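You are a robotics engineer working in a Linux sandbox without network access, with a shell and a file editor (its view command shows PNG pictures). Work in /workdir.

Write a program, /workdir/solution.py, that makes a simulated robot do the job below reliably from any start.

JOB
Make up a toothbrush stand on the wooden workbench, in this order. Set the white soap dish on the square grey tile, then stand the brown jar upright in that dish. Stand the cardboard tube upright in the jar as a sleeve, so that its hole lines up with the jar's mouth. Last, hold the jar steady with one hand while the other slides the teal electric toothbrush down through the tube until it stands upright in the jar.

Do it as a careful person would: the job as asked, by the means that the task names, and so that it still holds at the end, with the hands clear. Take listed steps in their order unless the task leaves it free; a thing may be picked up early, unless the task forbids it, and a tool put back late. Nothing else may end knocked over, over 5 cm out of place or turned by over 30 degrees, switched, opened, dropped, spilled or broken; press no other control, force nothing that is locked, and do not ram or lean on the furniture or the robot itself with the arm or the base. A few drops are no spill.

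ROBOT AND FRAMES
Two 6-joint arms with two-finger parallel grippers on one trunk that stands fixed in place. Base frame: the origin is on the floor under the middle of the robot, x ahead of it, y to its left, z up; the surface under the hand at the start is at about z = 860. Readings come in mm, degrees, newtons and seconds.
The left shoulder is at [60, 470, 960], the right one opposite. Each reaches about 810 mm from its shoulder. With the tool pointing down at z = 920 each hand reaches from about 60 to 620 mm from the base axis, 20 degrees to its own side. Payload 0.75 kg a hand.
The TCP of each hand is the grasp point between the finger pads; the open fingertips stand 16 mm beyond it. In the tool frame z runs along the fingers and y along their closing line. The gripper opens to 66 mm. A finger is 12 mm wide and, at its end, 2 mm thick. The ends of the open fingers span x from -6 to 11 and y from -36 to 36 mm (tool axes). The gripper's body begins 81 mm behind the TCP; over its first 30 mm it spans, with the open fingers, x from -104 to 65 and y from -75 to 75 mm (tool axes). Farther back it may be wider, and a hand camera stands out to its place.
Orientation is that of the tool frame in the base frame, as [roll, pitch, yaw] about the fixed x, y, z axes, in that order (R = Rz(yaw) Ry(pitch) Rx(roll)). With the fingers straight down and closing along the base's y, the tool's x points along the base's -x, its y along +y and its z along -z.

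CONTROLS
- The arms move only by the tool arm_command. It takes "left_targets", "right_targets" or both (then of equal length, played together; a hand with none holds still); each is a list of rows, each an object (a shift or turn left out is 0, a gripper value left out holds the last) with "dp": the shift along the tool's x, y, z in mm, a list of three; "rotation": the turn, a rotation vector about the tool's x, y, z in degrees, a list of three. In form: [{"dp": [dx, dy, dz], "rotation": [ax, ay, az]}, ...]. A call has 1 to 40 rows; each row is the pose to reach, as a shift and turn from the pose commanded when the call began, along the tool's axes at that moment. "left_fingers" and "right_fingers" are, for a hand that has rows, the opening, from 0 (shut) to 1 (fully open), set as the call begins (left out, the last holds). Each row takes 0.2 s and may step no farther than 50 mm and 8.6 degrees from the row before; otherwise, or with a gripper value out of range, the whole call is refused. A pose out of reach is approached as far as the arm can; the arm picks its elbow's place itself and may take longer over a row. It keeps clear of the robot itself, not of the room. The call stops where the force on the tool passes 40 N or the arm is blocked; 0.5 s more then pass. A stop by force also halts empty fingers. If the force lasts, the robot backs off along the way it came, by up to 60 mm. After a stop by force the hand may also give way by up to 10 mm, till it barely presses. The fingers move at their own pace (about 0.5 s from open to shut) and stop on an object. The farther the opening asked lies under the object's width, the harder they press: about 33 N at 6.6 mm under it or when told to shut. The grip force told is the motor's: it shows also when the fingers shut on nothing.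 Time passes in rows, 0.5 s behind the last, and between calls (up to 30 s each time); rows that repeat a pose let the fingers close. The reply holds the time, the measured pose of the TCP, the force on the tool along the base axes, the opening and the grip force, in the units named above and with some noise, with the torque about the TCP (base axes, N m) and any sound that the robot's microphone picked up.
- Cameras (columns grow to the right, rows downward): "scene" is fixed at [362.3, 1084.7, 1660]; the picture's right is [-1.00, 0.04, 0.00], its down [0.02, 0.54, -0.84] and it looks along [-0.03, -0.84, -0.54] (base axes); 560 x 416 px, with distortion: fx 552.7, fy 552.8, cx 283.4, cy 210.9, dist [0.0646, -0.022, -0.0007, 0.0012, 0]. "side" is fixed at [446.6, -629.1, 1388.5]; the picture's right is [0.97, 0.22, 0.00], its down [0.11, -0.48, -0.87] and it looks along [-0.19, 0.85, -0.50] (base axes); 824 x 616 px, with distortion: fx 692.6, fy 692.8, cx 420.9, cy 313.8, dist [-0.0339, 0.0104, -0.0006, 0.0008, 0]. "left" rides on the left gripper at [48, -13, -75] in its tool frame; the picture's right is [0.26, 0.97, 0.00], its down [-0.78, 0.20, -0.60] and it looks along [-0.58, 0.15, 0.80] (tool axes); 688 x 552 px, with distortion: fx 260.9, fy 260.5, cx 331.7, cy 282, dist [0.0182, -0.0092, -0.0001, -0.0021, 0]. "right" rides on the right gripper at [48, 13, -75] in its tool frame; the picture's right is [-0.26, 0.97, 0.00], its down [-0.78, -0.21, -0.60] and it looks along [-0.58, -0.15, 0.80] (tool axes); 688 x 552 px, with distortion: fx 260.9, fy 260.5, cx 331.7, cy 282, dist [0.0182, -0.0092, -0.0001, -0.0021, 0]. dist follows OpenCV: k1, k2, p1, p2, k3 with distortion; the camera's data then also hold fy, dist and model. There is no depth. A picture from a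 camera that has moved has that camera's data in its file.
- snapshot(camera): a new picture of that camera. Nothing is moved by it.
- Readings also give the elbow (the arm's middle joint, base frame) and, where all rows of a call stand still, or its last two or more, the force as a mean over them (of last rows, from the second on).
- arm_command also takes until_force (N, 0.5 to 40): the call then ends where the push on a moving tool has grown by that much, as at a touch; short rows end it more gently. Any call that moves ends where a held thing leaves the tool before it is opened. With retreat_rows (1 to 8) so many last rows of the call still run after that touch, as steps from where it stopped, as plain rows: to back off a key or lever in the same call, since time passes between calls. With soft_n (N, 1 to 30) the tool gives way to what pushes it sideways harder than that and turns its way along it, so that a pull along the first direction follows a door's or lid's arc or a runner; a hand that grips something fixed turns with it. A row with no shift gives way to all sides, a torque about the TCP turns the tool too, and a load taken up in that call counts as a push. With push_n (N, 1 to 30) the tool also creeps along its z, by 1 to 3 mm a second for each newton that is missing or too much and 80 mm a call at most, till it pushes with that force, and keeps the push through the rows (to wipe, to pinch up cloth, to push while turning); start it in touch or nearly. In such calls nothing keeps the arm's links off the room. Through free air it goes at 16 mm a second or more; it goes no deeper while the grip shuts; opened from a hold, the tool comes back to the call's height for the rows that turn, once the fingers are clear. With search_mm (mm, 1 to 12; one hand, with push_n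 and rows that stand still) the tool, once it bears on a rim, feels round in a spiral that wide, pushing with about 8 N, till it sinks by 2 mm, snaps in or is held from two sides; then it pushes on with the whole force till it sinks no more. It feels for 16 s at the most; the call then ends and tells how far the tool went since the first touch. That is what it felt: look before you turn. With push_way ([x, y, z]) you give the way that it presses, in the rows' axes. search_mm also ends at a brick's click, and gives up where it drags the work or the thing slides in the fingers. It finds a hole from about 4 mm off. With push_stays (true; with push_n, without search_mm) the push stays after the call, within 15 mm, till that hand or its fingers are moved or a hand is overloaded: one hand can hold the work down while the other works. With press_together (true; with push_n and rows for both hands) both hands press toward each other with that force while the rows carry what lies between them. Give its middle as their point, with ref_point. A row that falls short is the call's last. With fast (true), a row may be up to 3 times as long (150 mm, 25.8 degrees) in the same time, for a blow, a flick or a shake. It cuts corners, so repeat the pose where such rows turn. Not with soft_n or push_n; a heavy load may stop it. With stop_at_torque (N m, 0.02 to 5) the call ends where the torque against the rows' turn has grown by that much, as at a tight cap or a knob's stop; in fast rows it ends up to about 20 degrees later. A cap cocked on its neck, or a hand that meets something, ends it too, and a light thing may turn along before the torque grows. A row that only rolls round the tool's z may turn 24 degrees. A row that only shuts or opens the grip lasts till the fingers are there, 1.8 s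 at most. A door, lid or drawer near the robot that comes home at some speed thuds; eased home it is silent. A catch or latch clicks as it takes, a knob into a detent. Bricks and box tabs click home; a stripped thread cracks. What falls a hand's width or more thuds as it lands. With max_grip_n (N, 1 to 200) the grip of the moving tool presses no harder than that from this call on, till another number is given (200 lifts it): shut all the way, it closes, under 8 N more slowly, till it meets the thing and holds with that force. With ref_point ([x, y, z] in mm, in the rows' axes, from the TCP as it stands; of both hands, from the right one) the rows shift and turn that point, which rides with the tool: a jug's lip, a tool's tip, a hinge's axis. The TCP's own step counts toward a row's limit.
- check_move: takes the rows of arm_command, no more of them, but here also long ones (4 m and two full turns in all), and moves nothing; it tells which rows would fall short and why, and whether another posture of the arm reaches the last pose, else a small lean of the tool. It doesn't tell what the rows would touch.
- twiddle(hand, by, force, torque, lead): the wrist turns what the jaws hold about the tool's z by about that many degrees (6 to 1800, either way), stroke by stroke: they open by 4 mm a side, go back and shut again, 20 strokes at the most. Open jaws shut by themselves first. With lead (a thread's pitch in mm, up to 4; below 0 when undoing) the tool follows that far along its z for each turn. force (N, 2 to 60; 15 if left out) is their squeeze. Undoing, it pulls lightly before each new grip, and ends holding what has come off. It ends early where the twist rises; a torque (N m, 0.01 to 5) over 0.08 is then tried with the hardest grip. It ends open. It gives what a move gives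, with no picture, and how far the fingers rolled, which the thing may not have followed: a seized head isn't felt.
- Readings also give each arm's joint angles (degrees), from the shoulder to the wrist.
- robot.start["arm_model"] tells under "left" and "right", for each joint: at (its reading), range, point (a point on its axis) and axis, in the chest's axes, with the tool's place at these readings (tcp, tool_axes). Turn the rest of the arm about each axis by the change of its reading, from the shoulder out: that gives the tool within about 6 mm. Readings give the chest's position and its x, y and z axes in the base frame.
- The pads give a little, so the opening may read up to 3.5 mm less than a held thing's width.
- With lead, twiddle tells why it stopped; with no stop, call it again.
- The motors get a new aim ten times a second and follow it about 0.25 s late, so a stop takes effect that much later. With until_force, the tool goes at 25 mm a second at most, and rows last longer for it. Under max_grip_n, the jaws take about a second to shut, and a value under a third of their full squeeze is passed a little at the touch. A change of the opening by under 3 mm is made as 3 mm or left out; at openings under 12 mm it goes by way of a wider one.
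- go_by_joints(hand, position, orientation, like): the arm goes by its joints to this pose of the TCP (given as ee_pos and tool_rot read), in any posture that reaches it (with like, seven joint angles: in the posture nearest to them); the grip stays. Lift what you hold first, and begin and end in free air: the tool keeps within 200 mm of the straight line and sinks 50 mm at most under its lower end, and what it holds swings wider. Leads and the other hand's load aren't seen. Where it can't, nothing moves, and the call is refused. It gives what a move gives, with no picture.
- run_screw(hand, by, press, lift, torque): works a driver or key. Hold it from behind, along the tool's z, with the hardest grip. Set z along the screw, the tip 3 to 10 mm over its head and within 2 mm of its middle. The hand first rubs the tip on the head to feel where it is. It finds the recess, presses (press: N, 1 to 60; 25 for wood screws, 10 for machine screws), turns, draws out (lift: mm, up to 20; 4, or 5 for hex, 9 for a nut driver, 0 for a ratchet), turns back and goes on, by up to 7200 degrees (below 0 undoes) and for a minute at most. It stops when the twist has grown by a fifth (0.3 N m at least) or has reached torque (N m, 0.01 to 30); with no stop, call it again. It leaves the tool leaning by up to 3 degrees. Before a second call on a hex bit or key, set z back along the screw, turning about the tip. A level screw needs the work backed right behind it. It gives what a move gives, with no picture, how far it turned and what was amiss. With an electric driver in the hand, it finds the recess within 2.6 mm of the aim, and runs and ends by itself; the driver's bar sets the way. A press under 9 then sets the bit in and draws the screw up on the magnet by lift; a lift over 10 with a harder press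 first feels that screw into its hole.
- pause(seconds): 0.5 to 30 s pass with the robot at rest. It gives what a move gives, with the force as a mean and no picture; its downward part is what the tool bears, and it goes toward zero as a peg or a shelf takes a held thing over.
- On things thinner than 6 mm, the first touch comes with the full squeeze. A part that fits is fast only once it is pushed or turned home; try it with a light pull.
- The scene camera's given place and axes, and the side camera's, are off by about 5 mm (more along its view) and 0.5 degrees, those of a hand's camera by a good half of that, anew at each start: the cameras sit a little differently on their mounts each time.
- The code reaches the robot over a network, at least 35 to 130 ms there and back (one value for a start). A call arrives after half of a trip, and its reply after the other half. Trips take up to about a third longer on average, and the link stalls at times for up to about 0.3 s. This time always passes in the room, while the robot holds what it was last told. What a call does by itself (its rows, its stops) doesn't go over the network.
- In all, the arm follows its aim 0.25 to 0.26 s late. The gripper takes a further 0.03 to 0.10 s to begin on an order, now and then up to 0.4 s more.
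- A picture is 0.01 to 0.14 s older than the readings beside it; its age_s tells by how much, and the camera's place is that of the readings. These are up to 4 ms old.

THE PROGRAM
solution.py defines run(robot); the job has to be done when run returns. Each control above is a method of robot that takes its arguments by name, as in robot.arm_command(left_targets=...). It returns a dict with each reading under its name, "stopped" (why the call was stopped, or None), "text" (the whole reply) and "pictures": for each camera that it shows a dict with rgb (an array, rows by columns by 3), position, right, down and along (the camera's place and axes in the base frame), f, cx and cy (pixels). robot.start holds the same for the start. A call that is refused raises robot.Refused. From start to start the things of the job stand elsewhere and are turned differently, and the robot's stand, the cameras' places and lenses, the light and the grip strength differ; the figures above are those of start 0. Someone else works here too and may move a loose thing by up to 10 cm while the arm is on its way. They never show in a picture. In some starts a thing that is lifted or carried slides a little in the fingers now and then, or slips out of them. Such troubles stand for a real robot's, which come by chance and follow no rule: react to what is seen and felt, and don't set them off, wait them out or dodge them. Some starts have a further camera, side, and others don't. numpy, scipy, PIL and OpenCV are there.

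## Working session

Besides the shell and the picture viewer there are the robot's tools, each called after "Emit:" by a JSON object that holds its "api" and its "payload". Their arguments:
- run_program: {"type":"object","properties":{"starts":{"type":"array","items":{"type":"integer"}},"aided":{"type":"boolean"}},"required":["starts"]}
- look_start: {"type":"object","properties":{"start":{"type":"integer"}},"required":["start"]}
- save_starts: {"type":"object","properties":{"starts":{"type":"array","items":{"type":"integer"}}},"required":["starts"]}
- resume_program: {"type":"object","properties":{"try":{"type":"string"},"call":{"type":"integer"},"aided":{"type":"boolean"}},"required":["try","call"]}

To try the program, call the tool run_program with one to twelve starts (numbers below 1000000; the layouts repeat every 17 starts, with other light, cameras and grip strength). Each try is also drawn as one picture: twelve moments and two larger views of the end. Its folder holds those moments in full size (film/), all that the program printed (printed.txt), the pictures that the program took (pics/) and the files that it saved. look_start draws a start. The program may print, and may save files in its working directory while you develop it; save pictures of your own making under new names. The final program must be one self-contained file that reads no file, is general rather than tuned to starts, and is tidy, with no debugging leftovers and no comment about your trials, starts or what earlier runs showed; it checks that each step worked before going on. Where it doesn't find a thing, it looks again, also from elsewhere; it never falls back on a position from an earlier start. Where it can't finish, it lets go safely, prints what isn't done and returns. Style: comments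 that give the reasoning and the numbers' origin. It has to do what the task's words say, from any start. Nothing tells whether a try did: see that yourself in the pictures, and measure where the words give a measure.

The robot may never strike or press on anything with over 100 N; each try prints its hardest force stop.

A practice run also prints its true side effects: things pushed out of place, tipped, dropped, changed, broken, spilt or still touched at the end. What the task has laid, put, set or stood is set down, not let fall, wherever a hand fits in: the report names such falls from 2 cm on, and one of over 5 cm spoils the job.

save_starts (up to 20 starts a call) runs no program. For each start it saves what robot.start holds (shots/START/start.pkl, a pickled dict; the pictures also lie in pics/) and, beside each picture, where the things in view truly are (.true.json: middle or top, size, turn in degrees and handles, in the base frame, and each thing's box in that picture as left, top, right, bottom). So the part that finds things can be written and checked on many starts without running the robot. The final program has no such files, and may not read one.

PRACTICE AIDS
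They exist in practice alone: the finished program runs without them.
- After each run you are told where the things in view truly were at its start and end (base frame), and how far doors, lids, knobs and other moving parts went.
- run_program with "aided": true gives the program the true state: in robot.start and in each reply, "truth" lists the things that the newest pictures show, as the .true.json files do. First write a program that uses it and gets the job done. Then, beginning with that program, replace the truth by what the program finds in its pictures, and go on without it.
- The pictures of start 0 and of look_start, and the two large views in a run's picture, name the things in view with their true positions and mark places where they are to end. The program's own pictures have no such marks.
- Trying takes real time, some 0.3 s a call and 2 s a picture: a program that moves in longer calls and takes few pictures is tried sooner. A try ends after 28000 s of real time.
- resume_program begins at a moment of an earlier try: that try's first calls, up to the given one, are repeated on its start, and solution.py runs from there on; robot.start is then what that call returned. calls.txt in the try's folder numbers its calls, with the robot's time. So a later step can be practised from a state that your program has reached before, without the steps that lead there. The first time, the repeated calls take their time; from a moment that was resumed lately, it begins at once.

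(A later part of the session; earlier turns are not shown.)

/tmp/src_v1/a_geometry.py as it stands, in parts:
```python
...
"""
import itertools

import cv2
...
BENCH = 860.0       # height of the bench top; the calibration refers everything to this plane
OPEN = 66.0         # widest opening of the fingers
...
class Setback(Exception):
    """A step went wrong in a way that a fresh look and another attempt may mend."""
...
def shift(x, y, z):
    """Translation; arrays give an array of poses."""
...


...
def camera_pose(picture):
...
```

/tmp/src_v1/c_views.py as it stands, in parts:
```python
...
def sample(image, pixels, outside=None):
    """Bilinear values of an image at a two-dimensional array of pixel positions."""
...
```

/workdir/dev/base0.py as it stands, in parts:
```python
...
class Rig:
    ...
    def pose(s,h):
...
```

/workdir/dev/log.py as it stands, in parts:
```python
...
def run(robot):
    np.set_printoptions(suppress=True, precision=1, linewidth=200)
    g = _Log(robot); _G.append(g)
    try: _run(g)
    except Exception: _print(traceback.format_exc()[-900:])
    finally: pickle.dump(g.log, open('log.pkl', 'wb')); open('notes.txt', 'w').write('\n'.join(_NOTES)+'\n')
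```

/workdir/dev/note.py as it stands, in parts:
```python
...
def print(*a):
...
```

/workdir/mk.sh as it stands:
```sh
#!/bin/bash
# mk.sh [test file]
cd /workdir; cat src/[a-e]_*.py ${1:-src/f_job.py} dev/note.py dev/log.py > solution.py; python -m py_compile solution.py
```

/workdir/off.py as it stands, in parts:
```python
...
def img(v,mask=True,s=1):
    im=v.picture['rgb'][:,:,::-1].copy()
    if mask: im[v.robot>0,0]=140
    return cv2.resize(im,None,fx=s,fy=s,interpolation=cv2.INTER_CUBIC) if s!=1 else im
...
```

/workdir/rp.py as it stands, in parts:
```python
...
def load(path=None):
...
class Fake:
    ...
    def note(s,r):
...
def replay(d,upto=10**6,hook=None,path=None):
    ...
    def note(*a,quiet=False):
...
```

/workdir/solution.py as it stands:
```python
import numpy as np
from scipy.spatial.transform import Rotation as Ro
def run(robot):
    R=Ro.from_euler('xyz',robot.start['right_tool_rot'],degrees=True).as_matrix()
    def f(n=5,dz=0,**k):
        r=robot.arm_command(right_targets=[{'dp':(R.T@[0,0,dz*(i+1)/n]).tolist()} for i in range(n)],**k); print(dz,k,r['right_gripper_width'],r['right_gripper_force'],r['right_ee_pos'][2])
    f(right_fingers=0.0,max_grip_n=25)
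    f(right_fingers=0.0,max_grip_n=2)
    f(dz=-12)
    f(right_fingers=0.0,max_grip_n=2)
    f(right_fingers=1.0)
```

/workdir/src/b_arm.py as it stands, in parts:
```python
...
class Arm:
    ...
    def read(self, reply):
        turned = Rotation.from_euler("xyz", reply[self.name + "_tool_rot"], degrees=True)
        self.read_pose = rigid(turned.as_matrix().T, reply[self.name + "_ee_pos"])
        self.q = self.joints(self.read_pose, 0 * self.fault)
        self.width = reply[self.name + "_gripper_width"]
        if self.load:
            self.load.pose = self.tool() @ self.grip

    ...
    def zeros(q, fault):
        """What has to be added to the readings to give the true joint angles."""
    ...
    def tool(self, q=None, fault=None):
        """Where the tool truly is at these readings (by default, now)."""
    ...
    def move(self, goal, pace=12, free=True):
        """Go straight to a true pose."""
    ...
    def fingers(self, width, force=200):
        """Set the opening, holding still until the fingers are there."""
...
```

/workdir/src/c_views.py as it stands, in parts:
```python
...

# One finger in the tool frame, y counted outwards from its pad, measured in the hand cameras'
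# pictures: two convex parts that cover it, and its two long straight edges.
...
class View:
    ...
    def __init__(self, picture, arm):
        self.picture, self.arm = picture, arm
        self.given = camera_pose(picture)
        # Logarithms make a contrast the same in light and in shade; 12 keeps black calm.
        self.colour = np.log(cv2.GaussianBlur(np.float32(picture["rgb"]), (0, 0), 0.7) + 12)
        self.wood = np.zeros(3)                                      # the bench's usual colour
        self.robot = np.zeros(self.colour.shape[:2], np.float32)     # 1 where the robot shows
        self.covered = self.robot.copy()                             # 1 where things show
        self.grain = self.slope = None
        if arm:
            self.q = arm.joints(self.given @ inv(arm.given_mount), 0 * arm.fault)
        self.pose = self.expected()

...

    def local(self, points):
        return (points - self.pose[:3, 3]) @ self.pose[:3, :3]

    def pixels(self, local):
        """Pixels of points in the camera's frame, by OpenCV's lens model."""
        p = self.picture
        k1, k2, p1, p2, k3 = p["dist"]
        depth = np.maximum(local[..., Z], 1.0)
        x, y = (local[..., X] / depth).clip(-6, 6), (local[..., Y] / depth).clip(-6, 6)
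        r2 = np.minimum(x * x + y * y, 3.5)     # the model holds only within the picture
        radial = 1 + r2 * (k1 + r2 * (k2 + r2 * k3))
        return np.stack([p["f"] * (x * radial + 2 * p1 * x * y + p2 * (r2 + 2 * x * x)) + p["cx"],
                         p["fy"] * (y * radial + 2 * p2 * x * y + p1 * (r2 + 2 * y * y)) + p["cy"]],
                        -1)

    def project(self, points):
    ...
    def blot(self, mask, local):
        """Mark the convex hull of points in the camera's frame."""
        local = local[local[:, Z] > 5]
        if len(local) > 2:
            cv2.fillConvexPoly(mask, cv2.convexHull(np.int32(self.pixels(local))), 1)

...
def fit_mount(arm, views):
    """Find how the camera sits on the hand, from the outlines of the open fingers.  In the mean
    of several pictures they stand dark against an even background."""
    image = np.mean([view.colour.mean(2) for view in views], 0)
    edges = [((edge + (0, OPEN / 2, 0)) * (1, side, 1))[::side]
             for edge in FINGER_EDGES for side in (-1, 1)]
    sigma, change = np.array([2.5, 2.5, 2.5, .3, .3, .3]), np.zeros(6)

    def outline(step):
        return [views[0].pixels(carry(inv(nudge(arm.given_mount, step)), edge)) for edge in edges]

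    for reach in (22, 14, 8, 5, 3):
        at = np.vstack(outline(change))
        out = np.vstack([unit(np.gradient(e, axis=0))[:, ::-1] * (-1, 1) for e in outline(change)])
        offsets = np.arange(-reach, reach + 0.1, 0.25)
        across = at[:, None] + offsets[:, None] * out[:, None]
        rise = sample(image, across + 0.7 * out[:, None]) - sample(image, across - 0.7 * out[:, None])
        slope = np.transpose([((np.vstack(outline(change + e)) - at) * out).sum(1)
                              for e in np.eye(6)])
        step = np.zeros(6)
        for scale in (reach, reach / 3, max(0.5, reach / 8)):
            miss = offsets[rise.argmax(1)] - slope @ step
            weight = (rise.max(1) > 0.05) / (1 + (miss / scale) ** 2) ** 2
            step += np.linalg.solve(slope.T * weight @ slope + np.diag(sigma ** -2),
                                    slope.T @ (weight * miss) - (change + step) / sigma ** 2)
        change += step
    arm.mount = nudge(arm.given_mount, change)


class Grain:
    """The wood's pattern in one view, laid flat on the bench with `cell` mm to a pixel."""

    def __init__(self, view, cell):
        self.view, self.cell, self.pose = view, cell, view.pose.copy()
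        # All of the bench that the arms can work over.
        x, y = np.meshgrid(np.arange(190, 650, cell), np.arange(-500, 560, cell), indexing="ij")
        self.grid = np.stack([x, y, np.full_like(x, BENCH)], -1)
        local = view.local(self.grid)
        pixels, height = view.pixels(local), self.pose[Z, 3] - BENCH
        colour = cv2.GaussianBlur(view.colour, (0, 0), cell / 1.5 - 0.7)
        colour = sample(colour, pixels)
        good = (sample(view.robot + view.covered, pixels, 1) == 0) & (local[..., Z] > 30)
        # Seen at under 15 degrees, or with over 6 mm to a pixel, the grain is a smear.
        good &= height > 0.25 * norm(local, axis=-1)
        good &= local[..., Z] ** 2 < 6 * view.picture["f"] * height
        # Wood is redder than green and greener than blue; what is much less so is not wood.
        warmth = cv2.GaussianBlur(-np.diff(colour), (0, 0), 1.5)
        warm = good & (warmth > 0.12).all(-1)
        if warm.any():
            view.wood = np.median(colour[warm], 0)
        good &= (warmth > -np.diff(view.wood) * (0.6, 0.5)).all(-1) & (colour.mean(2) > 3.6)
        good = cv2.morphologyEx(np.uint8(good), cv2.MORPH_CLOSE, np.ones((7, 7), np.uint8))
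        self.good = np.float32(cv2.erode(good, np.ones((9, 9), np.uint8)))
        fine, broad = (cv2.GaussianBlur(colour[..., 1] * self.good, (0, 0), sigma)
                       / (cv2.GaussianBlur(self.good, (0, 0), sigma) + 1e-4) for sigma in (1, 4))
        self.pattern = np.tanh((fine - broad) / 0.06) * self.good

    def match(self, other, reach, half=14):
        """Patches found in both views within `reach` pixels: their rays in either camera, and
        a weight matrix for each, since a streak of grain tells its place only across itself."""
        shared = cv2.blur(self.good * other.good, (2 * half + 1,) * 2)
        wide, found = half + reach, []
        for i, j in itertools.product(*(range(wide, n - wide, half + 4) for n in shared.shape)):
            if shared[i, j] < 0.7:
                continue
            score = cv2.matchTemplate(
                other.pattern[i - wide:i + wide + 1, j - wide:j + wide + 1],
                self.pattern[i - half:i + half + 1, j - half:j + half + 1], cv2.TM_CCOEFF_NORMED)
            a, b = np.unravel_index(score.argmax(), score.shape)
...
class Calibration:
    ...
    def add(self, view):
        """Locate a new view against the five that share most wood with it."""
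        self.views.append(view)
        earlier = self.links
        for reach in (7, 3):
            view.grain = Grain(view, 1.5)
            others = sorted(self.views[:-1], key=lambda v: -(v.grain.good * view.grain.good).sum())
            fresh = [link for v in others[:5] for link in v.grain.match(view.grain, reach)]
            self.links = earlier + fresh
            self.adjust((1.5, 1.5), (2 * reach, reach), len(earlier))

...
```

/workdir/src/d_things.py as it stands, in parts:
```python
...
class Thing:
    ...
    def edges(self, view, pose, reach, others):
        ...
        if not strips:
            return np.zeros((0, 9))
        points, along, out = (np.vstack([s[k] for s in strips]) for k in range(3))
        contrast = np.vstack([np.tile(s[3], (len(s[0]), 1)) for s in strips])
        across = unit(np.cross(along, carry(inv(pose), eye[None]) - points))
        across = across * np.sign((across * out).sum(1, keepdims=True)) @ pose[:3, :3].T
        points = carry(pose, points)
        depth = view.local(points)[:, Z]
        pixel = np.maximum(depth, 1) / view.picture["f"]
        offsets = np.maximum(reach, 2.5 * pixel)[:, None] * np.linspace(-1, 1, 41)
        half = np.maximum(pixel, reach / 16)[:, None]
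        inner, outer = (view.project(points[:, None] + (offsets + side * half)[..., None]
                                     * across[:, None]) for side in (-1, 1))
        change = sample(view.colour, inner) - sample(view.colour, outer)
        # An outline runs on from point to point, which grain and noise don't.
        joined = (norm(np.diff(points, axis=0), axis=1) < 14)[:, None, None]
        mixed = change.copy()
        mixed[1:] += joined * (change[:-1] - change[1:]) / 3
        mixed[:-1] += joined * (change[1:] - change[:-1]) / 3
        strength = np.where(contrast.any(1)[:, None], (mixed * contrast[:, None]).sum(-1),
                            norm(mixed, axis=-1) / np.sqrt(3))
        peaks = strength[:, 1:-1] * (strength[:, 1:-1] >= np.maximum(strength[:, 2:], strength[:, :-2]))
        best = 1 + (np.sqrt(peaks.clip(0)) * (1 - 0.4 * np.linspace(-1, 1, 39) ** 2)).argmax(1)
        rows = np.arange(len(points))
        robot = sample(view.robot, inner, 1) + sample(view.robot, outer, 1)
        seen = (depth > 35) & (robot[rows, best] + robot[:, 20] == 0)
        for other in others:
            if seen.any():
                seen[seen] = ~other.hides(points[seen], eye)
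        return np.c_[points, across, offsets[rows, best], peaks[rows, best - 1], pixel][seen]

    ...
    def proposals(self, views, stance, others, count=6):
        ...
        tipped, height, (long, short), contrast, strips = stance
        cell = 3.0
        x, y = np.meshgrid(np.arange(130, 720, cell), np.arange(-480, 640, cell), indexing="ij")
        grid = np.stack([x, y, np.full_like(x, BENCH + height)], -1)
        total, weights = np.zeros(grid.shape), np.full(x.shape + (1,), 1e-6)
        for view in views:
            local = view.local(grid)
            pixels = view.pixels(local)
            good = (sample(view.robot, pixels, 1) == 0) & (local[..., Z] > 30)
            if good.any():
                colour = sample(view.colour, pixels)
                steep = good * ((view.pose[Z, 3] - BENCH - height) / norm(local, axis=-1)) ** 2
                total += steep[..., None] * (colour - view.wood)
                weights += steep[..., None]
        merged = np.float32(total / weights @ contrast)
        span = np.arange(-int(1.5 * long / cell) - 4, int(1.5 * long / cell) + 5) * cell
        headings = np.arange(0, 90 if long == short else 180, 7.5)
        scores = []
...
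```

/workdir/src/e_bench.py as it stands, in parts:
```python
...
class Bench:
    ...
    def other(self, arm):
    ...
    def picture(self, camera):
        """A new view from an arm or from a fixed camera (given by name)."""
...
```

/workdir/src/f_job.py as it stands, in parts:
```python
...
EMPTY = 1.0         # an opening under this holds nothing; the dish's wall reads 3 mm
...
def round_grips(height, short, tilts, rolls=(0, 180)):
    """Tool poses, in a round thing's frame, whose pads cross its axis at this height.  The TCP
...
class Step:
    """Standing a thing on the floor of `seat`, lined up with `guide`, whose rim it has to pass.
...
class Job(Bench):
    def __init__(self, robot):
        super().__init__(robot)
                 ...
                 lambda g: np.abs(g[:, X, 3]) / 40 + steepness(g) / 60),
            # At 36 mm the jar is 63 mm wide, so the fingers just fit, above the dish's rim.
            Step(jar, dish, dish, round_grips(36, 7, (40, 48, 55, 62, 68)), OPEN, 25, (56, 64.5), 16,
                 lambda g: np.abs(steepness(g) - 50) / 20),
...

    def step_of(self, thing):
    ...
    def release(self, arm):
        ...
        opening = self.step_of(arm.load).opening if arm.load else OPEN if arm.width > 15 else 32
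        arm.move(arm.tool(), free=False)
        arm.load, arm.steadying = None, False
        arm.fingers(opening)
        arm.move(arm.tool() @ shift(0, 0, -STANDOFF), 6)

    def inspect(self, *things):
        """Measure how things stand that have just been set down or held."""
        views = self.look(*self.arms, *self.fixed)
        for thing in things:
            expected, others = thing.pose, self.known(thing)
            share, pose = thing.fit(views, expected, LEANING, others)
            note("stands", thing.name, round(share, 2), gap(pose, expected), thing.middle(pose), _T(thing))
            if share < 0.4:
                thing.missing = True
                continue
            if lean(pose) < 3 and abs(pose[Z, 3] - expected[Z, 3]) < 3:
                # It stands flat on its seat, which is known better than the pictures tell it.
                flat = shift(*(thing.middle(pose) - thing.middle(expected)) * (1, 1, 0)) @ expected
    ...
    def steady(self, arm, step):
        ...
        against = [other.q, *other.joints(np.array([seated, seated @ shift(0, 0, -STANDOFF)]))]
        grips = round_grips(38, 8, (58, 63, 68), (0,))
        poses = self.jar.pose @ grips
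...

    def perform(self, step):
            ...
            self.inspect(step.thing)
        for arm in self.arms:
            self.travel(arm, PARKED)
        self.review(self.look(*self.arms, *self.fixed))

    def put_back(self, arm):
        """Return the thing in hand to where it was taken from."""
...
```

```bash
cd /workdir && cp -r src /workdir/dev/src_ctx3 && python - <<'E'
import re
def sub(f,a,b,n=1):
    s=open(f).read(); assert s.count(a)>=1,(f,a); assert n is None or s.count(a)==n,(f,a,s.count(a)); open(f,'w').write(s.replace(a,b))
c='src/c_views.py'
sub(c,'''        self.picture, self.arm = picture, arm
        self.given = camera_pose(picture)
        # Logarithms make a contrast the same in light and in shade; 12 keeps black calm.
        self.colour = np.log(cv2.GaussianBlur(np.float32(picture["rgb"]), (0, 0), 0.7) + 12)
        self.wood = np.zeros(3)                                      # the bench's usual colour
        self.robot = np.zeros(self.colour.shape[:2], np.float32)     # 1 where the robot shows
        self.covered = self.robot.copy()                             # 1 where things show
''','''        self.arm, self.given = arm, camera_pose(picture)
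        self.focal, self.distortion = (picture["f"], picture["fy"]), picture["dist"]
        self.centre = picture["cx"], picture["cy"]
        # Logarithms make a contrast the same in light and in shade; 12 keeps black calm.  They
        # are kept as whole numbers, since some eighty views add up to much memory.
        smooth = cv2.GaussianBlur(np.float32(picture["rgb"]), (0, 0), 0.7)
        self.image = np.uint16(LEVELS * np.log(smooth + 12))
        self.wood = np.zeros(3)                                     # the bench's usual colour
        self.robot = np.zeros(self.image.shape[:2], np.uint8)       # 255 where the robot shows
        self.covered = self.robot.copy()                            # 255 where things show
''')
sub(c,'''    def local(self, points):
''','''    def colour(self, pixels, blur=0.0):
        image = cv2.GaussianBlur(self.image, (0, 0), blur) if blur else self.image
        return sample(image, pixels) / np.float32(LEVELS)

    def blocked(self, pixels):
        """Whether pixels lie outside the picture or on the robot."""
        return sample(self.robot, pixels, outside=255) > 0

    def local(self, points):
''')
sub(c,'''        p = self.picture
        k1, k2, p1, p2, k3 = p["dist"]
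''','''        k1, k2, p1, p2, k3 = self.distortion
''')
sub(c,'''        return np.stack([p["f"] * (x * radial + 2 * p1 * x * y + p2 * (r2 + 2 * x * x)) + p["cx"],
                         p["fy"] * (y * radial + 2 * p2 * x * y + p1 * (r2 + 2 * y * y)) + p["cy"]],
                        -1)
''','''        bent = np.stack([x * radial + 2 * p1 * x * y + p2 * (r2 + 2 * x * x),
                         y * radial + 2 * p2 * x * y + p1 * (r2 + 2 * y * y)], -1)
        return bent * self.focal + self.centre
''')
sub(c,'np.int32(self.pixels(local))), 1)','np.int32(self.pixels(local))), 255)')
sub(c,'image = np.mean([view.colour.mean(2) for view in views], 0)','image = np.mean([view.image.mean(2) for view in views], 0) / LEVELS')
sub(c,'''        rise = sample(image, across + 0.7 * out[:, None]) - sample(image, across - 0.7 * out[:, None])
''','''        rise = sum(s * sample(image, across + 0.7 * s * out[:, None]) for s in (-1, 1))
''')
sub(c,'''        # All of the bench that the arms can work over.
        x, y = np.meshgrid(np.arange(190, 650, cell), np.arange(-500, 560, cell), indexing="ij")
        self.grid = np.stack([x, y, np.full_like(x, BENCH)], -1)
        local = view.local(self.grid)
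        pixels, height = view.pixels(local), self.pose[Z, 3] - BENCH
        colour = cv2.GaussianBlur(view.colour, (0, 0), cell / 1.5 - 0.7)
        colour = sample(colour, pixels)
        good = (sample(view.robot + view.covered, pixels, 1) == 0) & (local[..., Z] > 30)
''','''        self.grid = bench_grid(cell)
        local = view.local(self.grid)
        pixels, height = view.pixels(local), self.pose[Z, 3] - BENCH
        colour = view.colour(pixels, blur=cell / 1.5 - 0.7)
        good = ~view.blocked(pixels) & (sample(view.covered, pixels) == 0) & (local[..., Z] > 30)
''')
sub(c,'6 * view.picture["f"] * height','6 * view.focal[0] * height')
sub(c,'''        self.good = np.float32(cv2.erode(good, np.ones((9, 9), np.uint8)))
        fine, broad = (cv2.GaussianBlur(colour[..., 1] * self.good, (0, 0), sigma)
                       / (cv2.GaussianBlur(self.good, (0, 0), sigma) + 1e-4) for sigma in (1, 4))
        self.pattern = np.tanh((fine - broad) / 0.06) * self.good
''','''        self.good = cv2.erode(good, np.ones((9, 9), np.uint8)) > 0
        good = np.float32(self.good)
        fine, broad = (cv2.GaussianBlur(colour[..., 1] * good, (0, 0), sigma)
                       / (cv2.GaussianBlur(good, (0, 0), sigma) + 1e-4) for sigma in (1, 4))
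        self.pattern = np.tanh((fine - broad) / 0.06) * good
''')
sub(c,'cv2.blur(self.good * other.good, (2 * half + 1,) * 2)','cv2.blur(np.float32(self.good & other.good), (2 * half + 1,) * 2)')
sub(c,'-(v.grain.good * view.grain.good).sum()','-(v.grain.good & view.grain.good).sum()')
sub(c,'''class Grain:
''','''@functools.lru_cache(maxsize=None)
def bench_grid(cell):
    """Points `cell` mm apart on all of the bench that the arms can work over."""
    x, y = np.meshgrid(np.arange(190, 650, cell), np.arange(-500, 560, cell), indexing="ij")
    return np.stack([x, y, np.full_like(x, BENCH)], -1)


class Grain:
''')
sub(c,'''# One finger in the tool frame''','''LEVELS = 10000      # steps in which one unit of a colour's logarithm is stored
# One finger in the tool frame''')
sub('src/a_geometry.py','import itertools\n','import functools\nimport itertools\n')
d='src/d_things.py'
sub(d,'view.picture["f"]','view.focal[0]')
sub(d,'change = sample(view.colour, inner) - sample(view.colour, outer)','change = view.colour(inner) - view.colour(outer)')
sub(d,'''        robot = sample(view.robot, inner, 1) + sample(view.robot, outer, 1)
        seen = (depth > 35) & (robot[rows, best] + robot[:, 20] == 0)
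''','''        blocked = view.blocked(inner) | view.blocked(outer)
        seen = (depth > 35) & ~blocked[rows, best] & ~blocked[:, 20]
''')
sub(d,'(sample(view.robot, pixels, 1) == 0) & (local[..., Z] > 30)','~view.blocked(pixels) & (local[..., Z] > 30)')
sub(d,'colour = sample(view.colour, pixels)','colour = view.colour(pixels)')
b='src/b_arm.py'
sub(b,'''        self.width = reply[self.name + "_gripper_width"]
''','''        self.width = reply[self.name + "_gripper_width"]
        self.squeezing = reply[self.name + "_gripper_force"] > 1.5      # at rest it reads 0.1 N
''')
j='src/f_job.py'
sub(j,'''        arm.move(arm.tool(), free=False)
        arm.load, arm.steadying = None, False
        arm.fingers(opening)
        arm.move''','''        arm.move(arm.tool(), free=False)
        arm.fingers(opening)
        # An order within 3 mm of the present opening may be left out, and the jar's belly is
        # that near to the widest.  A full squeeze lengthens the way by 0.7 mm; failing that,
        # the fingers slide with a light grip down to where the jar is slimmer.
        for slide in (0, 22, 28):
            if arm.squeezing and slide:
                arm.fingers(0, 2)
                arm.move(shift(0, 0, -slide) @ arm.tool(), 2, free=False)
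                arm.move(arm.tool(), free=False)
            if arm.squeezing:
                arm.fingers(0)
                arm.fingers(opening)
        if arm.squeezing:
            raise Setback(f"the {arm.name} fingers don't open")
        arm.load, arm.steadying = None, False
        arm.move''')
sub(j,'''            # At 36 mm the jar is 63 mm wide, so the fingers just fit, above the dish's rim.
            Step(jar, dish, dish, round_grips(36, 7, (40, 48, 55, 62, 68)), OPEN, 25, (56, 64.5), 16,''',
'''            # The jar fits between the fingers only low down; 32 mm still clears the dish's rim.
            Step(jar, dish, dish, round_grips(32, 7, (40, 48, 55, 62, 68)), OPEN, 25, (56, 65), 16,''')
sub(j,'round_grips(38, 8, (58, 63, 68), (0,))','round_grips(33, 8, (53, 58, 63, 68), (0,))')
E
sed -i "s/v.picture\['rgb'\]/rgb(v)/g" off.py && cat >> off.py <<'E'
def rgb(v): return np.uint8((np.exp(v.image/LEVELS)-12).clip(0,255))
E
python - <<'E'
import pickle
L=pickle.load(open('/workdir/runs/011_start40/log.pkl','rb'))
import collections
print(collections.Counter((n,tuple(r.get('pictures',{}))) for n,k,r in L))
print([ (n,r['text']) for n,k,r in L if n=='arm_command'][40])
E
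(python t18.py 0 > /tmp/a0 & python t18.py 1 > /tmp/a1; wait; cat /tmp/a0 /tmp/a1)
```

```text
Counter({('arm_command', ()): 135, ('snapshot', ('left',)): 33, ('snapshot', ('right',)): 32, ('snapshot', ('scene',)): 25, ('snapshot', ('side',)): 25, ('go_by_joints', ()): 2, ('start', ('scene', 'right', 'left', 'side')): 1})
('arm_command', "clock: 210.6\nleft_ee_pos: [263.9, 284.4, 1100.0]\nleft_tool_rot: [-179.0, 24.9, 135.6]\nleft_contact_force: [0.8, 0.7, 7.7]\nleft_moment: [0.4, 0.2, 0.05]\nleft_gripper_width: 32.1\nleft_gripper_force: 0.1\nleft_joint angles: [40.3, -31.5, 0.0, 114.9, 2.9, 71.9, -4.6]\nleft_elbow: [-20.9, 538.9, 1247.0]\nright_ee_pos: [258.1, -435.4, 1174.0]\nright_tool_rot: [177.4, 14.9, 179.3]\nright_contact_force: [9.1, 0.6, 9.4]\nright_moment: [0.17, -0.34, -0.01]\nright_gripper_width: 65.9\nright_gripper_force: 0.0\nright_joint angles: [10.2, -34.9, 0.0, 99.9, -0.3, 100.0, 10.4]\nright_elbow: [-61.0, -492.2, 1239.9]\nleft joints allow a turn about the tool's z of: [170.0, -180.0]\nchest position: [0.2, 0.1, 960.1]\nchest axes: [[1.0, 0.0, 0.0], [0.0, 1.0, 0.0], [0.0, 0.0, 1.0]]")
0 [432. 163.] dish 1.1 l 42 | jar 0.3 l 48 | tube 1.1 l 54 | brush 0.2 l 70 | hold 1.5 68 e0.0 | 2.8 turn -10 room 13 head [-10, 79] 0
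2 [301. 162.] dish 1.0 l 21 | jar 0.6 l 54 | tube 1.0 l 54 | brush 0.1 l 70 | hold 0.3 63 e0.2 | 2.1 turn -10 room 13 head [-20, 100] 1
4 [355. 124.] dish 0.8 l 14 | jar 0.5 r 48 | tube 0.7 l 54 | brush 0.2 l 70 | hold 0.3 63 e0.0 | 2.3 turn -10 room 13 head [-19, 89] 0
6 [402. 173.] dish 0.9 l 21 | jar 4.9 l 61 | tube 1.0 l 54 | brush 0.3 l 61 | hold 1.4 68 e0.0 | 3.2 turn -10 room 13 head [-10, 80] 0
8 [417. 111.] dish 1.3 l 33 | jar 0.5 l 54 | tube 0.9 l 54 | brush 0.2 l 70 | hold 0.2 63 e0.0 | 2.5 turn 0 room 13 head [-20, 89] 0
10 [436.  53.] dish 1.3 r 21 | jar 0.3 l 48 | tube 0.8 l 45 | brush 0.3 l 70 | hold 0.3 63 e0.0 | 2.4 turn -0 room 13 head [-20, 89] 0
12 [486.  56.] dish 1.1 r 42 | jar 0.7 r 48 | tube 0.7 l 45 | brush 0.3 l 70 | hold 0.2 63 e0.0 | 2.8 turn -0 room 13 head [-19, 79] 0
14 [418.  79.] dish 0.9 r 33 | jar 0.5 r 48 | tube 0.9 l 54 | brush 0.2 l 70 | hold 0.4 63 e0.0 | 2.5 turn 0 room 13 head [-20, 90] 0
16 [404. 104.] dish 0.8 l 33 | jar 0.5 r 48 | tube 0.8 l 54 | brush 1.1 l 70 | hold 0.2 63 e0.0 | 2.5 turn 0 room 13 head [-19, 90] 0
[array([ 29., -15.,  89.,   1., 101., -11.]), array([ 42.,  14.,  55.,  -4., 108.,  46.]), array([61., 13., 58., -4., 89., 11.]), array([ 50.,   6.,  73., -20.,  66., -98.]), array([32.,  6., 74., 22., 67., 95.])]
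1 [359.  98.] dish 1.0 r 21 | jar 0.5 r 48 | tube 0.7 l 54 | brush 0.2 l 70 | hold 0.3 63 e0.2 | 2.1 turn -10 room 13 head [-20, 100] 0
3 [316. 115.] dish 0.8 r 21 | jar 0.4 r 48 | tube 1.4 l 54 | brush 0.2 l 61 | hold 0.5 63 e0.5 | 2.1 turn -0 room 13 head [-19, 110] 0
5 [402. 142.] dish 0.7 l 21 | jar 0.4 l 48 | tube 2.5 l 45 | brush 0.2 l 70 | hold 0.3 63 e0.0 | 2.5 turn 0 room 13 head [-19, 90] 0
7 [420.  42.] dish 0.8 r 21 | jar 0.4 r 48 | tube 0.7 l 54 | brush 0.2 l 70 | hold 0.5 63 e0.0 | 2.7 turn -10 room 13 head [-20, 79] 0
9 [316. 109.] dish 0.7 r 21 | jar 0.4 r 48 | tube 0.8 l 54 | brush 0.2 l 70 | hold 0.7 63 e0.0 | 2.2 turn -10 room 13 head [-20, 90] 0
11 [421. 150.] dish 0.9 l 21 | jar 2.7 r 54 | tube 2.0 l 45 | brush 0.2 l 70 | hold 0.6 63 e0.0 | 2.9 turn -0 room 13 head [-19, 80] 0
13 [383.  27.] dish 0.5 r 14 | jar 0.3 r 48 | tube 0.8 l 45 | brush 0.2 l 70 | hold 0.6 63 e0.0 | 2.6 turn -10 room 13 head [-20, 79] 0
15 [395. 117.] dish 1.0 l 33 | jar 0.7 r 48 | tube 1.7 l 54 | brush 0.2 l 70 | hold 0.3 63 e0.2 | 2.2 turn 0 room 13 head [-20, 99] 0
[array([ 29., -15.,  89.,   1., 101., -11.]), array([ 42.,  14.,  55.,  -4., 108.,  46.]), array([61., 13., 58., -4., 89., 11.]), array([ 50.,   6.,  73., -20.,  66., -98.]), array([32.,  6., 74., 22., 67., 95.])]
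```

```bash
cd /workdir && python - <<'E'
def sub(f,a,b,n=1):
    s=open(f).read(); assert s.count(a)==n,(f,a,s.count(a)); open(f,'w').write(s.replace(a,b))
sub('src/f_job.py','''        for arm in self.arms:
            if arm.load and arm.width < EMPTY:
''','''        for arm in self.arms:
            if arm.load:        # a stop may have halted fingers that have just become empty
                arm.fingers(0, self.step_of(arm.load).force)
            if arm.load and arm.width < EMPTY:
''')
sub('dev/log.py','''    finally: pickle.dump(g.log, open('log.pkl', 'wb')); open''','''    finally:
        import resource; note('rss', resource.getrusage(0).ru_maxrss // 1000, 'cpu', int(time.process_time())); pickle.dump(g.log, open('log.pkl', 'wb')); open''')
E
./mk.sh && cat > t30.py <<'E'
import rp,sys,resource,time
t=time.time()
def hook(job,R,*a):
    if a[0] in('search',): print(R.i,*a)
rp.G
import builtins
builtins._T=lambda t:''
job,R=rp.replay(sys.argv[1],hook=hook)
print(R.i,resource.getrusage(0).ru_maxrss//1000,time.time()-t)
E
python t30.py runs/011_start40
```

```text
30 search tile [93.9 35.6 30.3] 0.94 [402.2 173.5 864. ] 0 
30 search dish [96.8 29.6 29.1] 0.97 [423.7 -29.1 870.5] 0 
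30 search jar [82.6 49.1 23.1] 0.83 [ 458.7 -145.9  897.5] 0 
30 search brush [89.2 31.7 30.3] 0.89 [393.5 415.4 971. ] 0 
30 search tube [59.8 59.8 41.5] 0.6 [375.1 321.  880.6] 90 
stop: diverged at 93: arm_command {'right_targets': [{'dp': [-36.987121861973606, 2.9670559284 vs snapshot {'camera': 'right'}
93 398 27.550997257232666
```

Emit:
{"api": "run_program", "payload": {"starts": [49,50,51,52,53,54], "aided": true}}

```text
start 49: the program ran to its end; ended at 395 s after 249 calls; force stops 0; side effects: none; picture: runs/014_start49/film.png
truly, at the start (base frame, mm): soap dish middle [311.0, -137.0, 871.0], turned -36.0 degrees; spare floor tile middle [395.0, 117.0, 864.0], turned 108.0 degrees; refill jar middle [436.0, -171.0, 897.0], turned -158.0 degrees; cardboard roll core middle [375.0, 270.0, 880.0], turned 90.0 degrees; electric toothbrush middle [373.0, 328.0, 971.0], turned 64.0 degrees; soap blank middle [537.0, -75.0, 869.0], turned -126.0 degrees; soap blank middle [562.0, -185.0, 869.0], turned -103.0 degrees; soap end middle [571.0, 150.0, 865.0], turned -114.0 degrees; soap end middle [580.0, 90.0, 865.0], turned -64.0 degrees; soap blank middle [547.0, -270.0, 869.0], turned -62.0 degrees; soap end middle [582.0, 30.0, 865.0], turned -69.0 degrees; travel soap case lid middle [526.0, -380.0, 891.0], turned to -0.0 degrees (shut 0.0, open 100.0); travel soap case middle [527.0, -380.0, 874.0], turned -90.0 degrees; scaled tap aerator middle [580.0, 300.0, 867.0], turned -90.0 degrees
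truly, at the end (base frame, mm): soap dish middle [396.0, 117.0, 879.0], turned 10.0 degrees; spare floor tile middle [395.0, 117.0, 864.0], turned 108.0 degrees; refill jar middle [396.0, 117.0, 909.0], turned -113.0 degrees; cardboard roll core middle [397.0, 116.0, 921.0], turned -25.0 degrees; electric toothbrush middle [398.0, 114.0, 987.0], turned 26.0 degrees; jaw of peg one middle [295.0, -535.0, 865.0], turned to -0.0 degrees (shut 0.0, open 16.0); spring clothes peg middle [301.0, -541.0, 865.0], turned -103.0 degrees; jaw of peg four middle [334.0, -536.0, 865.0], turned to -0.0 degrees (shut 0.0, open 16.0); spring clothes peg middle [341.0, -541.0, 865.0], turned -99.0 degrees; jaw of peg two middle [294.0, -636.0, 865.0], turned to -0.0 degrees (shut 0.0, open 16.0); spring clothes peg middle [301.0, -641.0, 865.0], turned -98.0 degrees; jaw of peg five middle [334.0, -636.0, 865.0], turned to -0.0 degrees (shut 0.0, open 16.0); spring clothes peg middle [341.0, -641.0, 865.0], turned -98.0 degrees; travel soap case lid middle [526.0, -380.0, 891.0], turned to -0.0 degrees (shut 0.0, open 100.0); travel soap case middle [527.0, -380.0, 874.0], turned -90.0 degrees; scaled shower rose middle [557.0, 480.0, 871.0], turned -90.0 degrees
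truly, parts that move: travel soap case lid turns from 0 (shut) to 100 (open) degrees: -0 at the start, -0 to -0 on the way, -0 at the end; jaw of peg one turns from 0 (shut) to 16 (open) degrees: -0 at the start, -0 to -0 on the way, -0 at the end; jaw of peg four turns from 0 (shut) to 16 (open) degrees: -0 at the start, -0 to -0 on the way, -0 at the end; jaw of peg two turns from 0 (shut) to 16 (open) degrees: -0 at the start, -0 to -0 on the way, -0 at the end; jaw of peg five turns from 0 (shut) to 16 (open) degrees: -0 at the start, -0 to -0 on the way, -0 at the end; soap press lever turns from 0 (shut) to 62 (open) degrees: -0 at the start, -0 to -0 on the way, -0 at the end; soap press die slides from 0 (shut) to 28 (open) mm: 0 at the start, 0 to 0 on the way, 0 at the end; soap press tray slides from 0 (shut) to 85 (open) mm: 0 at the start, 0 to 0 on the way, 0 at the end
The toothbrush stand is made up.

start 50: the program ran to its end; ended at 428 s after 279 calls; force stops 0; side effects: none; picture: runs/014_start50/film.png
truly, at the start (base frame, mm): soap dish middle [384.0, -94.0, 871.0], turned 8.0 degrees; spare floor tile middle [404.0, 104.0, 864.0], turned -3.0 degrees; refill jar middle [501.0, -88.0, 897.0], turned -97.0 degrees; cardboard roll core middle [425.0, 270.0, 880.0], turned 90.0 degrees; electric toothbrush middle [525.0, 149.0, 971.0], turned -51.0 degrees; soap blank middle [587.0, -75.0, 869.0], turned -126.0 degrees; soap end middle [621.0, 150.0, 865.0], turned -114.0 degrees; soap end middle [630.0, 90.0, 865.0], turned -64.0 degrees
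truly, at the end (base frame, mm): soap dish middle [405.0, 104.0, 879.0], turned 10.0 degrees; spare floor tile middle [404.0, 104.0, 864.0], turned -3.0 degrees; refill jar middle [398.0, 103.0, 909.0], turned -85.0 degrees; cardboard roll core middle [403.0, 104.0, 921.0], turned -100.0 degrees; electric toothbrush middle [405.0, 105.0, 987.0], turned -74.0 degrees; jaw of peg one middle [344.0, -535.0, 865.0], turned to -0.0 degrees (shut 0.0, open 16.0); spring clothes peg middle [351.0, -541.0, 865.0], turned -103.0 degrees; jaw of peg four middle [384.0, -536.0, 865.0], turned to -0.0 degrees (shut 0.0, open 16.0); spring clothes peg middle [391.0, -541.0, 865.0], turned -99.0 degrees; jaw of peg two middle [344.0, -636.0, 865.0], turned to -0.0 degrees (shut 0.0, open 16.0); spring clothes peg middle [351.0, -641.0, 865.0], turned -98.0 degrees; jaw of peg five middle [384.0, -636.0, 865.0], turned to -0.0 degrees (shut 0.0, open 16.0); spring clothes peg middle [391.0, -641.0, 865.0], turned -98.0 degrees; travel soap case lid middle [575.0, -380.0, 891.0], turned to -0.0 degrees (shut 0.0, open 100.0); jaw of peg three middle [343.0, -736.0, 865.0], turned to -0.0 degrees (shut 0.0, open 16.0); spring clothes peg middle [351.0, -741.0, 865.0], turned -90.0 degrees
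truly, parts that move: jaw of peg one turns from 0 (shut) to 16 (open) degrees: -0 at the start, -0 to -0 on the way, -0 at the end; jaw of peg four turns from 0 (shut) to 16 (open) degrees: -0 at the start, -0 to -0 on the way, -0 at the end; jaw of peg two turns from 0 (shut) to 16 (open) degrees: -0 at the start, -0 to -0 on the way, -0 at the end; jaw of peg five turns from 0 (shut) to 16 (open) degrees: -0 at the start, -0 to -0 on the way, -0 at the end; travel soap case lid turns from 0 (shut) to 100 (open) degrees: -0 at the start, -0 to -0 on the way, -0 at the end; jaw of peg three turns from 0 (shut) to 16 (open) degrees: -0 at the start, -0 to -0 on the way, -0 at the end; soap press lever turns from 0 (shut) to 62 (open) degrees: -0 at the start, -0 to -0 on the way, -0 at the end; soap press die slides from 0 (shut) to 28 (open) mm: 0 at the start, 0 to 0 on the way, 0 at the end
Setback: the jar has been moved
The toothbrush stand is made up.

start 51: the program ran to its end; ended at 409 s after 248 calls; force stops 0; side effects: none; picture: runs/014_start51/film.png
truly, at the start (base frame, mm): soap dish middle [337.0, -115.0, 871.0], turned 115.0 degrees; spare floor tile middle [432.0, 163.0, 864.0], turned 61.0 degrees; refill jar middle [370.0, 4.0, 897.0], turned 7.0 degrees; cardboard roll core middle [375.0, 320.0, 880.0], turned 90.0 degrees; electric toothbrush middle [455.0, 355.0, 971.0], turned 161.0 degrees; soap blank middle [537.0, -25.0, 869.0], turned -126.0 degrees; soap blank middle [562.0, -135.0, 869.0], turned -103.0 degrees; soap blank middle [547.0, -220.0, 869.0], turned -62.0 degrees; soap end middle [582.0, 80.0, 865.0], turned -69.0 degrees; soap end middle [571.0, 200.0, 865.0], turned -114.0 degrees; soap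 end middle [580.0, 140.0, 865.0], turned -64.0 degrees; travel soap case lid middle [525.0, -330.0, 891.0], turned to -0.0 degrees (shut 0.0, open 100.0); scaled tap aerator middle [580.0, 350.0, 867.0], turned -90.0 degrees; travel soap case middle [527.0, -330.0, 874.0], turned -90.0 degrees
truly, at the end (base frame, mm): soap dish middle [434.0, 163.0, 879.0], turned 159.0 degrees; spare floor tile middle [432.0, 163.0, 864.0], turned 61.0 degrees; refill jar middle [434.0, 163.0, 909.0], turned 29.0 degrees; cardboard roll core middle [435.0, 163.0, 921.0], turned -25.0 degrees; electric toothbrush middle [436.0, 161.0, 987.0], turned 108.0 degrees; jaw of peg one middle [294.0, -485.0, 865.0], turned to -0.0 degrees (shut 0.0, open 16.0); spring clothes peg middle [301.0, -491.0, 865.0], turned -103.0 degrees; jaw of peg four middle [334.0, -486.0, 865.0], turned to -0.0 degrees (shut 0.0, open 16.0); spring clothes peg middle [341.0, -491.0, 865.0], turned -99.0 degrees; jaw of peg two middle [294.0, -586.0, 865.0], turned to -0.0 degrees (shut 0.0, open 16.0); spring clothes peg middle [301.0, -591.0, 865.0], turned -98.0 degrees; jaw of peg five middle [334.0, -586.0, 865.0], turned to -0.0 degrees (shut 0.0, open 16.0); spring clothes peg middle [341.0, -591.0, 865.0], turned -98.0 degrees; jaw of peg three middle [293.0, -686.0, 865.0], turned to -0.0 degrees (shut 0.0, open 16.0); spring clothes peg middle [301.0, -691.0, 865.0], turned -90.0 degrees; jaw of peg six middle [333.0, -687.0, 865.0], turned to -0.0 degrees (shut 0.0, open 16.0)
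truly, parts that move: travel soap case lid turns from 0 (shut) to 100 (open) degrees: -0 at the start, -0 to -0 on the way, -0 at the end; jaw of peg one turns from 0 (shut) to 16 (open) degrees: -0 at the start, -0 to -0 on the way, -0 at the end; jaw of peg four turns from 0 (shut) to 16 (open) degrees: -0 at the start, -0 to -0 on the way, -0 at the end; jaw of peg two turns from 0 (shut) to 16 (open) degrees: -0 at the start, -0 to -0 on the way, -0 at the end; jaw of peg five turns from 0 (shut) to 16 (open) degrees: -0 at the start, -0 to -0 on the way, -0 at the end; jaw of peg three turns from 0 (shut) to 16 (open) degrees: -0 at the start, -0 to -0 on the way, -0 at the end; jaw of peg six turns from 0 (shut) to 16 (open) degrees: -0 at the start, -0 to -0 on the way, -0 at the end; soap press lever turns from 0 (shut) to 62 (open) degrees: -0 at the start, -0 to -0 on the way, -0 at the end
The toothbrush stand is made up.

start 52: the program ran to its end; ended at 411 s after 250 calls; force stops 0; side effects: none; picture: runs/014_start52/film.png
truly, at the start (base frame, mm): soap dish middle [295.0, -144.0, 871.0], turned 93.0 degrees; spare floor tile middle [359.0, 98.0, 864.0], turned 112.0 degrees; refill jar middle [438.0, -160.0, 897.0], turned 115.0 degrees; cardboard roll core middle [375.0, 270.0, 880.0], turned 90.0 degrees; electric toothbrush middle [463.0, 334.0, 971.0], turned -165.0 degrees; soap blank middle [537.0, -75.0, 869.0], turned -126.0 degrees; soap end middle [571.0, 150.0, 865.0], turned -114.0 degrees; soap end middle [580.0, 90.0, 865.0], turned -64.0 degrees; soap blank middle [562.0, -185.0, 869.0], turned -103.0 degrees; soap end middle [582.0, 30.0, 865.0], turned -69.0 degrees; soap blank middle [547.0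, -270.0, 869.0], turned -62.0 degrees; travel soap case lid middle [525.0, -380.0, 891.0], turned to -0.0 degrees (shut 0.0, open 100.0); scaled tap aerator middle [580.0, 300.0, 867.0], turned -90.0 degrees
truly, at the end (base frame, mm): soap dish middle [359.0, 99.0, 879.0], turned 120.0 degrees; spare floor tile middle [359.0, 98.0, 864.0], turned 112.0 degrees; refill jar middle [359.0, 99.0, 909.0], turned 149.0 degrees; cardboard roll core middle [358.0, 98.0, 921.0], turned -106.0 degrees; electric toothbrush middle [359.0, 96.0, 987.0], turned 132.0 degrees; jaw of peg one middle [294.0, -535.0, 865.0], turned to -0.0 degrees (shut 0.0, open 16.0); spring clothes peg middle [301.0, -541.0, 865.0], turned -103.0 degrees; jaw of peg four middle [334.0, -536.0, 865.0], turned to -0.0 degrees (shut 0.0, open 16.0); spring clothes peg middle [341.0, -541.0, 865.0], turned -99.0 degrees; jaw of peg two middle [294.0, -636.0, 865.0], turned to -0.0 degrees (shut 0.0, open 16.0); spring clothes peg middle [301.0, -641.0, 865.0], turned -98.0 degrees; jaw of peg five middle [334.0, -636.0, 865.0], turned to -0.0 degrees (shut 0.0, open 16.0); spring clothes peg middle [341.0, -641.0, 865.0], turned -98.0 degrees; travel soap case lid middle [525.0, -380.0, 891.0], turned to -0.0 degrees (shut 0.0, open 100.0); travel soap case middle [527.0, -380.0, 874.0], turned -90.0 degrees; scaled shower rose middle [557.0, 480.0, 871.0], turned -90.0 degrees
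truly, parts that move: travel soap case lid turns from 0 (shut) to 100 (open) degrees: -0 at the start, -0 to -0 on the way, -0 at the end; jaw of peg one turns from 0 (shut) to 16 (open) degrees: -0 at the start, -0 to -0 on the way, -0 at the end; jaw of peg four turns from 0 (shut) to 16 (open) degrees: -0 at the start, -0 to -0 on the way, -0 at the end; jaw of peg two turns from 0 (shut) to 16 (open) degrees: -0 at the start, -0 to -0 on the way, -0 at the end; jaw of peg five turns from 0 (shut) to 16 (open) degrees: -0 at the start, -0 to -0 on the way, -0 at the end; soap press lever turns from 0 (shut) to 62 (open) degrees: -0 at the start, -0 to -0 on the way, -0 at the end; soap press die slides from 0 (shut) to 28 (open) mm: 0 at the start, 0 to 0 on the way, 0 at the end; soap press tray slides from 0 (shut) to 85 (open) mm: 0 at the start, 0 to 0 on the way, 0 at the end
The toothbrush stand is made up.

start 53: the program ran to its end; ended at 406 s after 247 calls; force stops 0; side effects: none; picture: runs/014_start53/film.png
truly, at the start (base frame, mm): soap dish middle [270.0, -57.0, 871.0], turned 98.0 degrees; spare floor tile middle [301.0, 162.0, 864.0], turned 180.0 degrees; refill jar middle [434.0, -23.0, 897.0], turned -70.0 degrees; cardboard roll core middle [375.0, 320.0, 880.0], turned 90.0 degrees; electric toothbrush middle [497.0, 443.0, 971.0], turned -75.0 degrees; soap blank middle [537.0, -25.0, 869.0], turned -126.0 degrees; soap end middle [571.0, 200.0, 865.0], turned -114.0 degrees; scaled tap aerator middle [580.0, 350.0, 867.0], turned -90.0 degrees; soap blank middle [562.0, -135.0, 869.0], turned -103.0 degrees; soap end middle [580.0, 140.0, 865.0], turned -64.0 degrees; tap aerator middle [589.0, 390.0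, 867.0], turned -90.0 degrees; soap blank middle [547.0, -220.0, 869.0], turned -62.0 degrees; tap aerator middle [579.0, 430.0, 867.0], turned -90.0 degrees; soap end middle [582.0, 80.0, 865.0], turned -69.0 degrees; travel soap case lid middle [525.0, -330.0, 891.0], turned to -0.0 degrees (shut 0.0, open 100.0); scaled shower rose middle [557.0, 530.0, 871.0], turned -90.0 degrees
truly, at the end (base frame, mm): soap dish middle [302.0, 162.0, 879.0], turned 110.0 degrees; spare floor tile middle [301.0, 162.0, 864.0], turned 180.0 degrees; refill jar middle [302.0, 162.0, 909.0], turned -55.0 degrees; cardboard roll core middle [304.0, 158.0, 921.0], turned -101.0 degrees; electric toothbrush middle [304.0, 155.0, 987.0], turned -146.0 degrees; jaw of peg one middle [294.0, -485.0, 865.0], turned to -0.0 degrees (shut 0.0, open 16.0); spring clothes peg middle [301.0, -491.0, 865.0], turned -103.0 degrees; jaw of peg four middle [334.0, -486.0, 865.0], turned to -0.0 degrees (shut 0.0, open 16.0); spring clothes peg middle [341.0, -491.0, 865.0], turned -99.0 degrees; jaw of peg two middle [294.0, -586.0, 865.0], turned to -0.0 degrees (shut 0.0, open 16.0); spring clothes peg middle [301.0, -591.0, 865.0], turned -98.0 degrees; jaw of peg five middle [334.0, -586.0, 865.0], turned to -0.0 degrees (shut 0.0, open 16.0); spring clothes peg middle [341.0, -591.0, 865.0], turned -98.0 degrees; jaw of peg three middle [293.0, -686.0, 865.0], turned to -0.0 degrees (shut 0.0, open 16.0); spring clothes peg middle [301.0, -691.0, 865.0], turned -90.0 degrees; travel soap case lid middle [525.0, -330.0, 891.0], turned to -0.0 degrees (shut 0.0, open 100.0)
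truly, parts that move: travel soap case lid turns from 0 (shut) to 100 (open) degrees: -0 at the start, -0 to -0 on the way, -0 at the end; jaw of peg one turns from 0 (shut) to 16 (open) degrees: -0 at the start, -0 to -0 on the way, -0 at the end; jaw of peg four turns from 0 (shut) to 16 (open) degrees: -0 at the start, -0 to -0 on the way, -0 at the end; jaw of peg two turns from 0 (shut) to 16 (open) degrees: -0 at the start, -0 to -0 on the way, -0 at the end; jaw of peg five turns from 0 (shut) to 16 (open) degrees: -0 at the start, -0 to -0 on the way, -0 at the end; jaw of peg three turns from 0 (shut) to 16 (open) degrees: -0 at the start, -0 to -0 on the way, -0 at the end; jaw of peg six turns from 0 (shut) to 16 (open) degrees: -0 at the start, -0 to -0 on the way, -0 at the end; soap press lever turns from 0 (shut) to 62 (open) degrees: -0 at the start, -0 to -0 on the way, -0 at the end
The toothbrush stand is made up.

start 54: the program ran to its end; ended at 467 s after 291 calls; force stops 0; side effects: none; picture: runs/014_start54/film.png
truly, at the start (base frame, mm): soap dish middle [320.0, -92.0, 871.0], turned -88.0 degrees; spare floor tile middle [316.0, 115.0, 864.0], turned -61.0 degrees; refill jar middle [434.0, -81.0, 897.0], turned 151.0 degrees; cardboard roll core middle [375.0, 270.0, 880.0], turned 90.0 degrees; electric toothbrush middle [486.0, 255.0, 971.0], turned -114.0 degrees; soap blank middle [537.0, -75.0, 869.0], turned -126.0 degrees; soap end middle [571.0, 150.0, 865.0], turned -114.0 degrees; soap blank middle [562.0, -185.0, 869.0], turned -103.0 degrees; soap blank middle [547.0, -270.0, 869.0], turned -62.0 degrees; soap end middle [580.0, 90.0, 865.0], turned -64.0 degrees; scaled tap aerator middle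 [580.0, 300.0, 867.0], turned -90.0 degrees; soap end middle [582.0, 30.0, 865.0], turned -69.0 degrees; tap aerator middle [589.0, 340.0, 867.0], turned -90.0 degrees; tap aerator middle [579.0, 380.0, 867.0], turned -90.0 degrees; travel soap case lid middle [525.0, -380.0, 891.0], turned to -0.0 degrees (shut 0.0, open 100.0)
truly, at the end (base frame, mm): soap dish middle [316.0, 114.0, 879.0], turned -60.0 degrees; spare floor tile middle [316.0, 116.0, 864.0], turned -61.0 degrees; refill jar middle [316.0, 115.0, 909.0], turned 178.0 degrees; cardboard roll core middle [317.0, 115.0, 921.0], turned -104.0 degrees; electric toothbrush middle [319.0, 113.0, 987.0], turned -146.0 degrees; jaw of peg one middle [294.0, -535.0, 865.0], turned to -0.0 degrees (shut 0.0, open 16.0); spring clothes peg middle [301.0, -541.0, 865.0], turned -103.0 degrees; jaw of peg four middle [334.0, -536.0, 865.0], turned to -0.0 degrees (shut 0.0, open 16.0); spring clothes peg middle [341.0, -541.0, 865.0], turned -99.0 degrees; jaw of peg two middle [294.0, -636.0, 865.0], turned to -0.0 degrees (shut 0.0, open 16.0); spring clothes peg middle [301.0, -641.0, 865.0], turned -98.0 degrees; jaw of peg five middle [334.0, -636.0, 865.0], turned to -0.0 degrees (shut 0.0, open 16.0); spring clothes peg middle [341.0, -641.0, 865.0], turned -98.0 degrees; travel soap case lid middle [525.0, -380.0, 891.0], turned to -0.0 degrees (shut 0.0, open 100.0); travel soap case middle [527.0, -380.0, 874.0], turned -90.0 degrees; scaled shower rose middle [557.0, 480.0, 871.0], turned -90.0 degrees
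truly, parts that move: travel soap case lid turns from 0 (shut) to 100 (open) degrees: -0 at the start, -0 to -0 on the way, -0 at the end; jaw of peg one turns from 0 (shut) to 16 (open) degrees: -0 at the start, -0 to -0 on the way, -0 at the end; jaw of peg four turns from 0 (shut) to 16 (open) degrees: -0 at the start, -0 to -0 on the way, -0 at the end; jaw of peg two turns from 0 (shut) to 16 (open) degrees: -0 at the start, -0 to -0 on the way, -0 at the end; jaw of peg five turns from 0 (shut) to 16 (open) degrees: -0 at the start, -0 to -0 on the way, -0 at the end; soap press lever turns from 0 (shut) to 62 (open) degrees: -0 at the start, -0 to -0 on the way, -0 at the end; soap press die slides from 0 (shut) to 28 (open) mm: 0 at the start, 0 to 0 on the way, 0 at the end; soap press tray slides from 0 (shut) to 85 (open) mm: 0 at the start, 0 to 0 on the way, 0 at the end
Setback: the dish has been moved
Setback: the right arm stopped in row 6 (right hand): the held thing left the tool; the commanded pose is now the
The toothbrush stand is made up.
```

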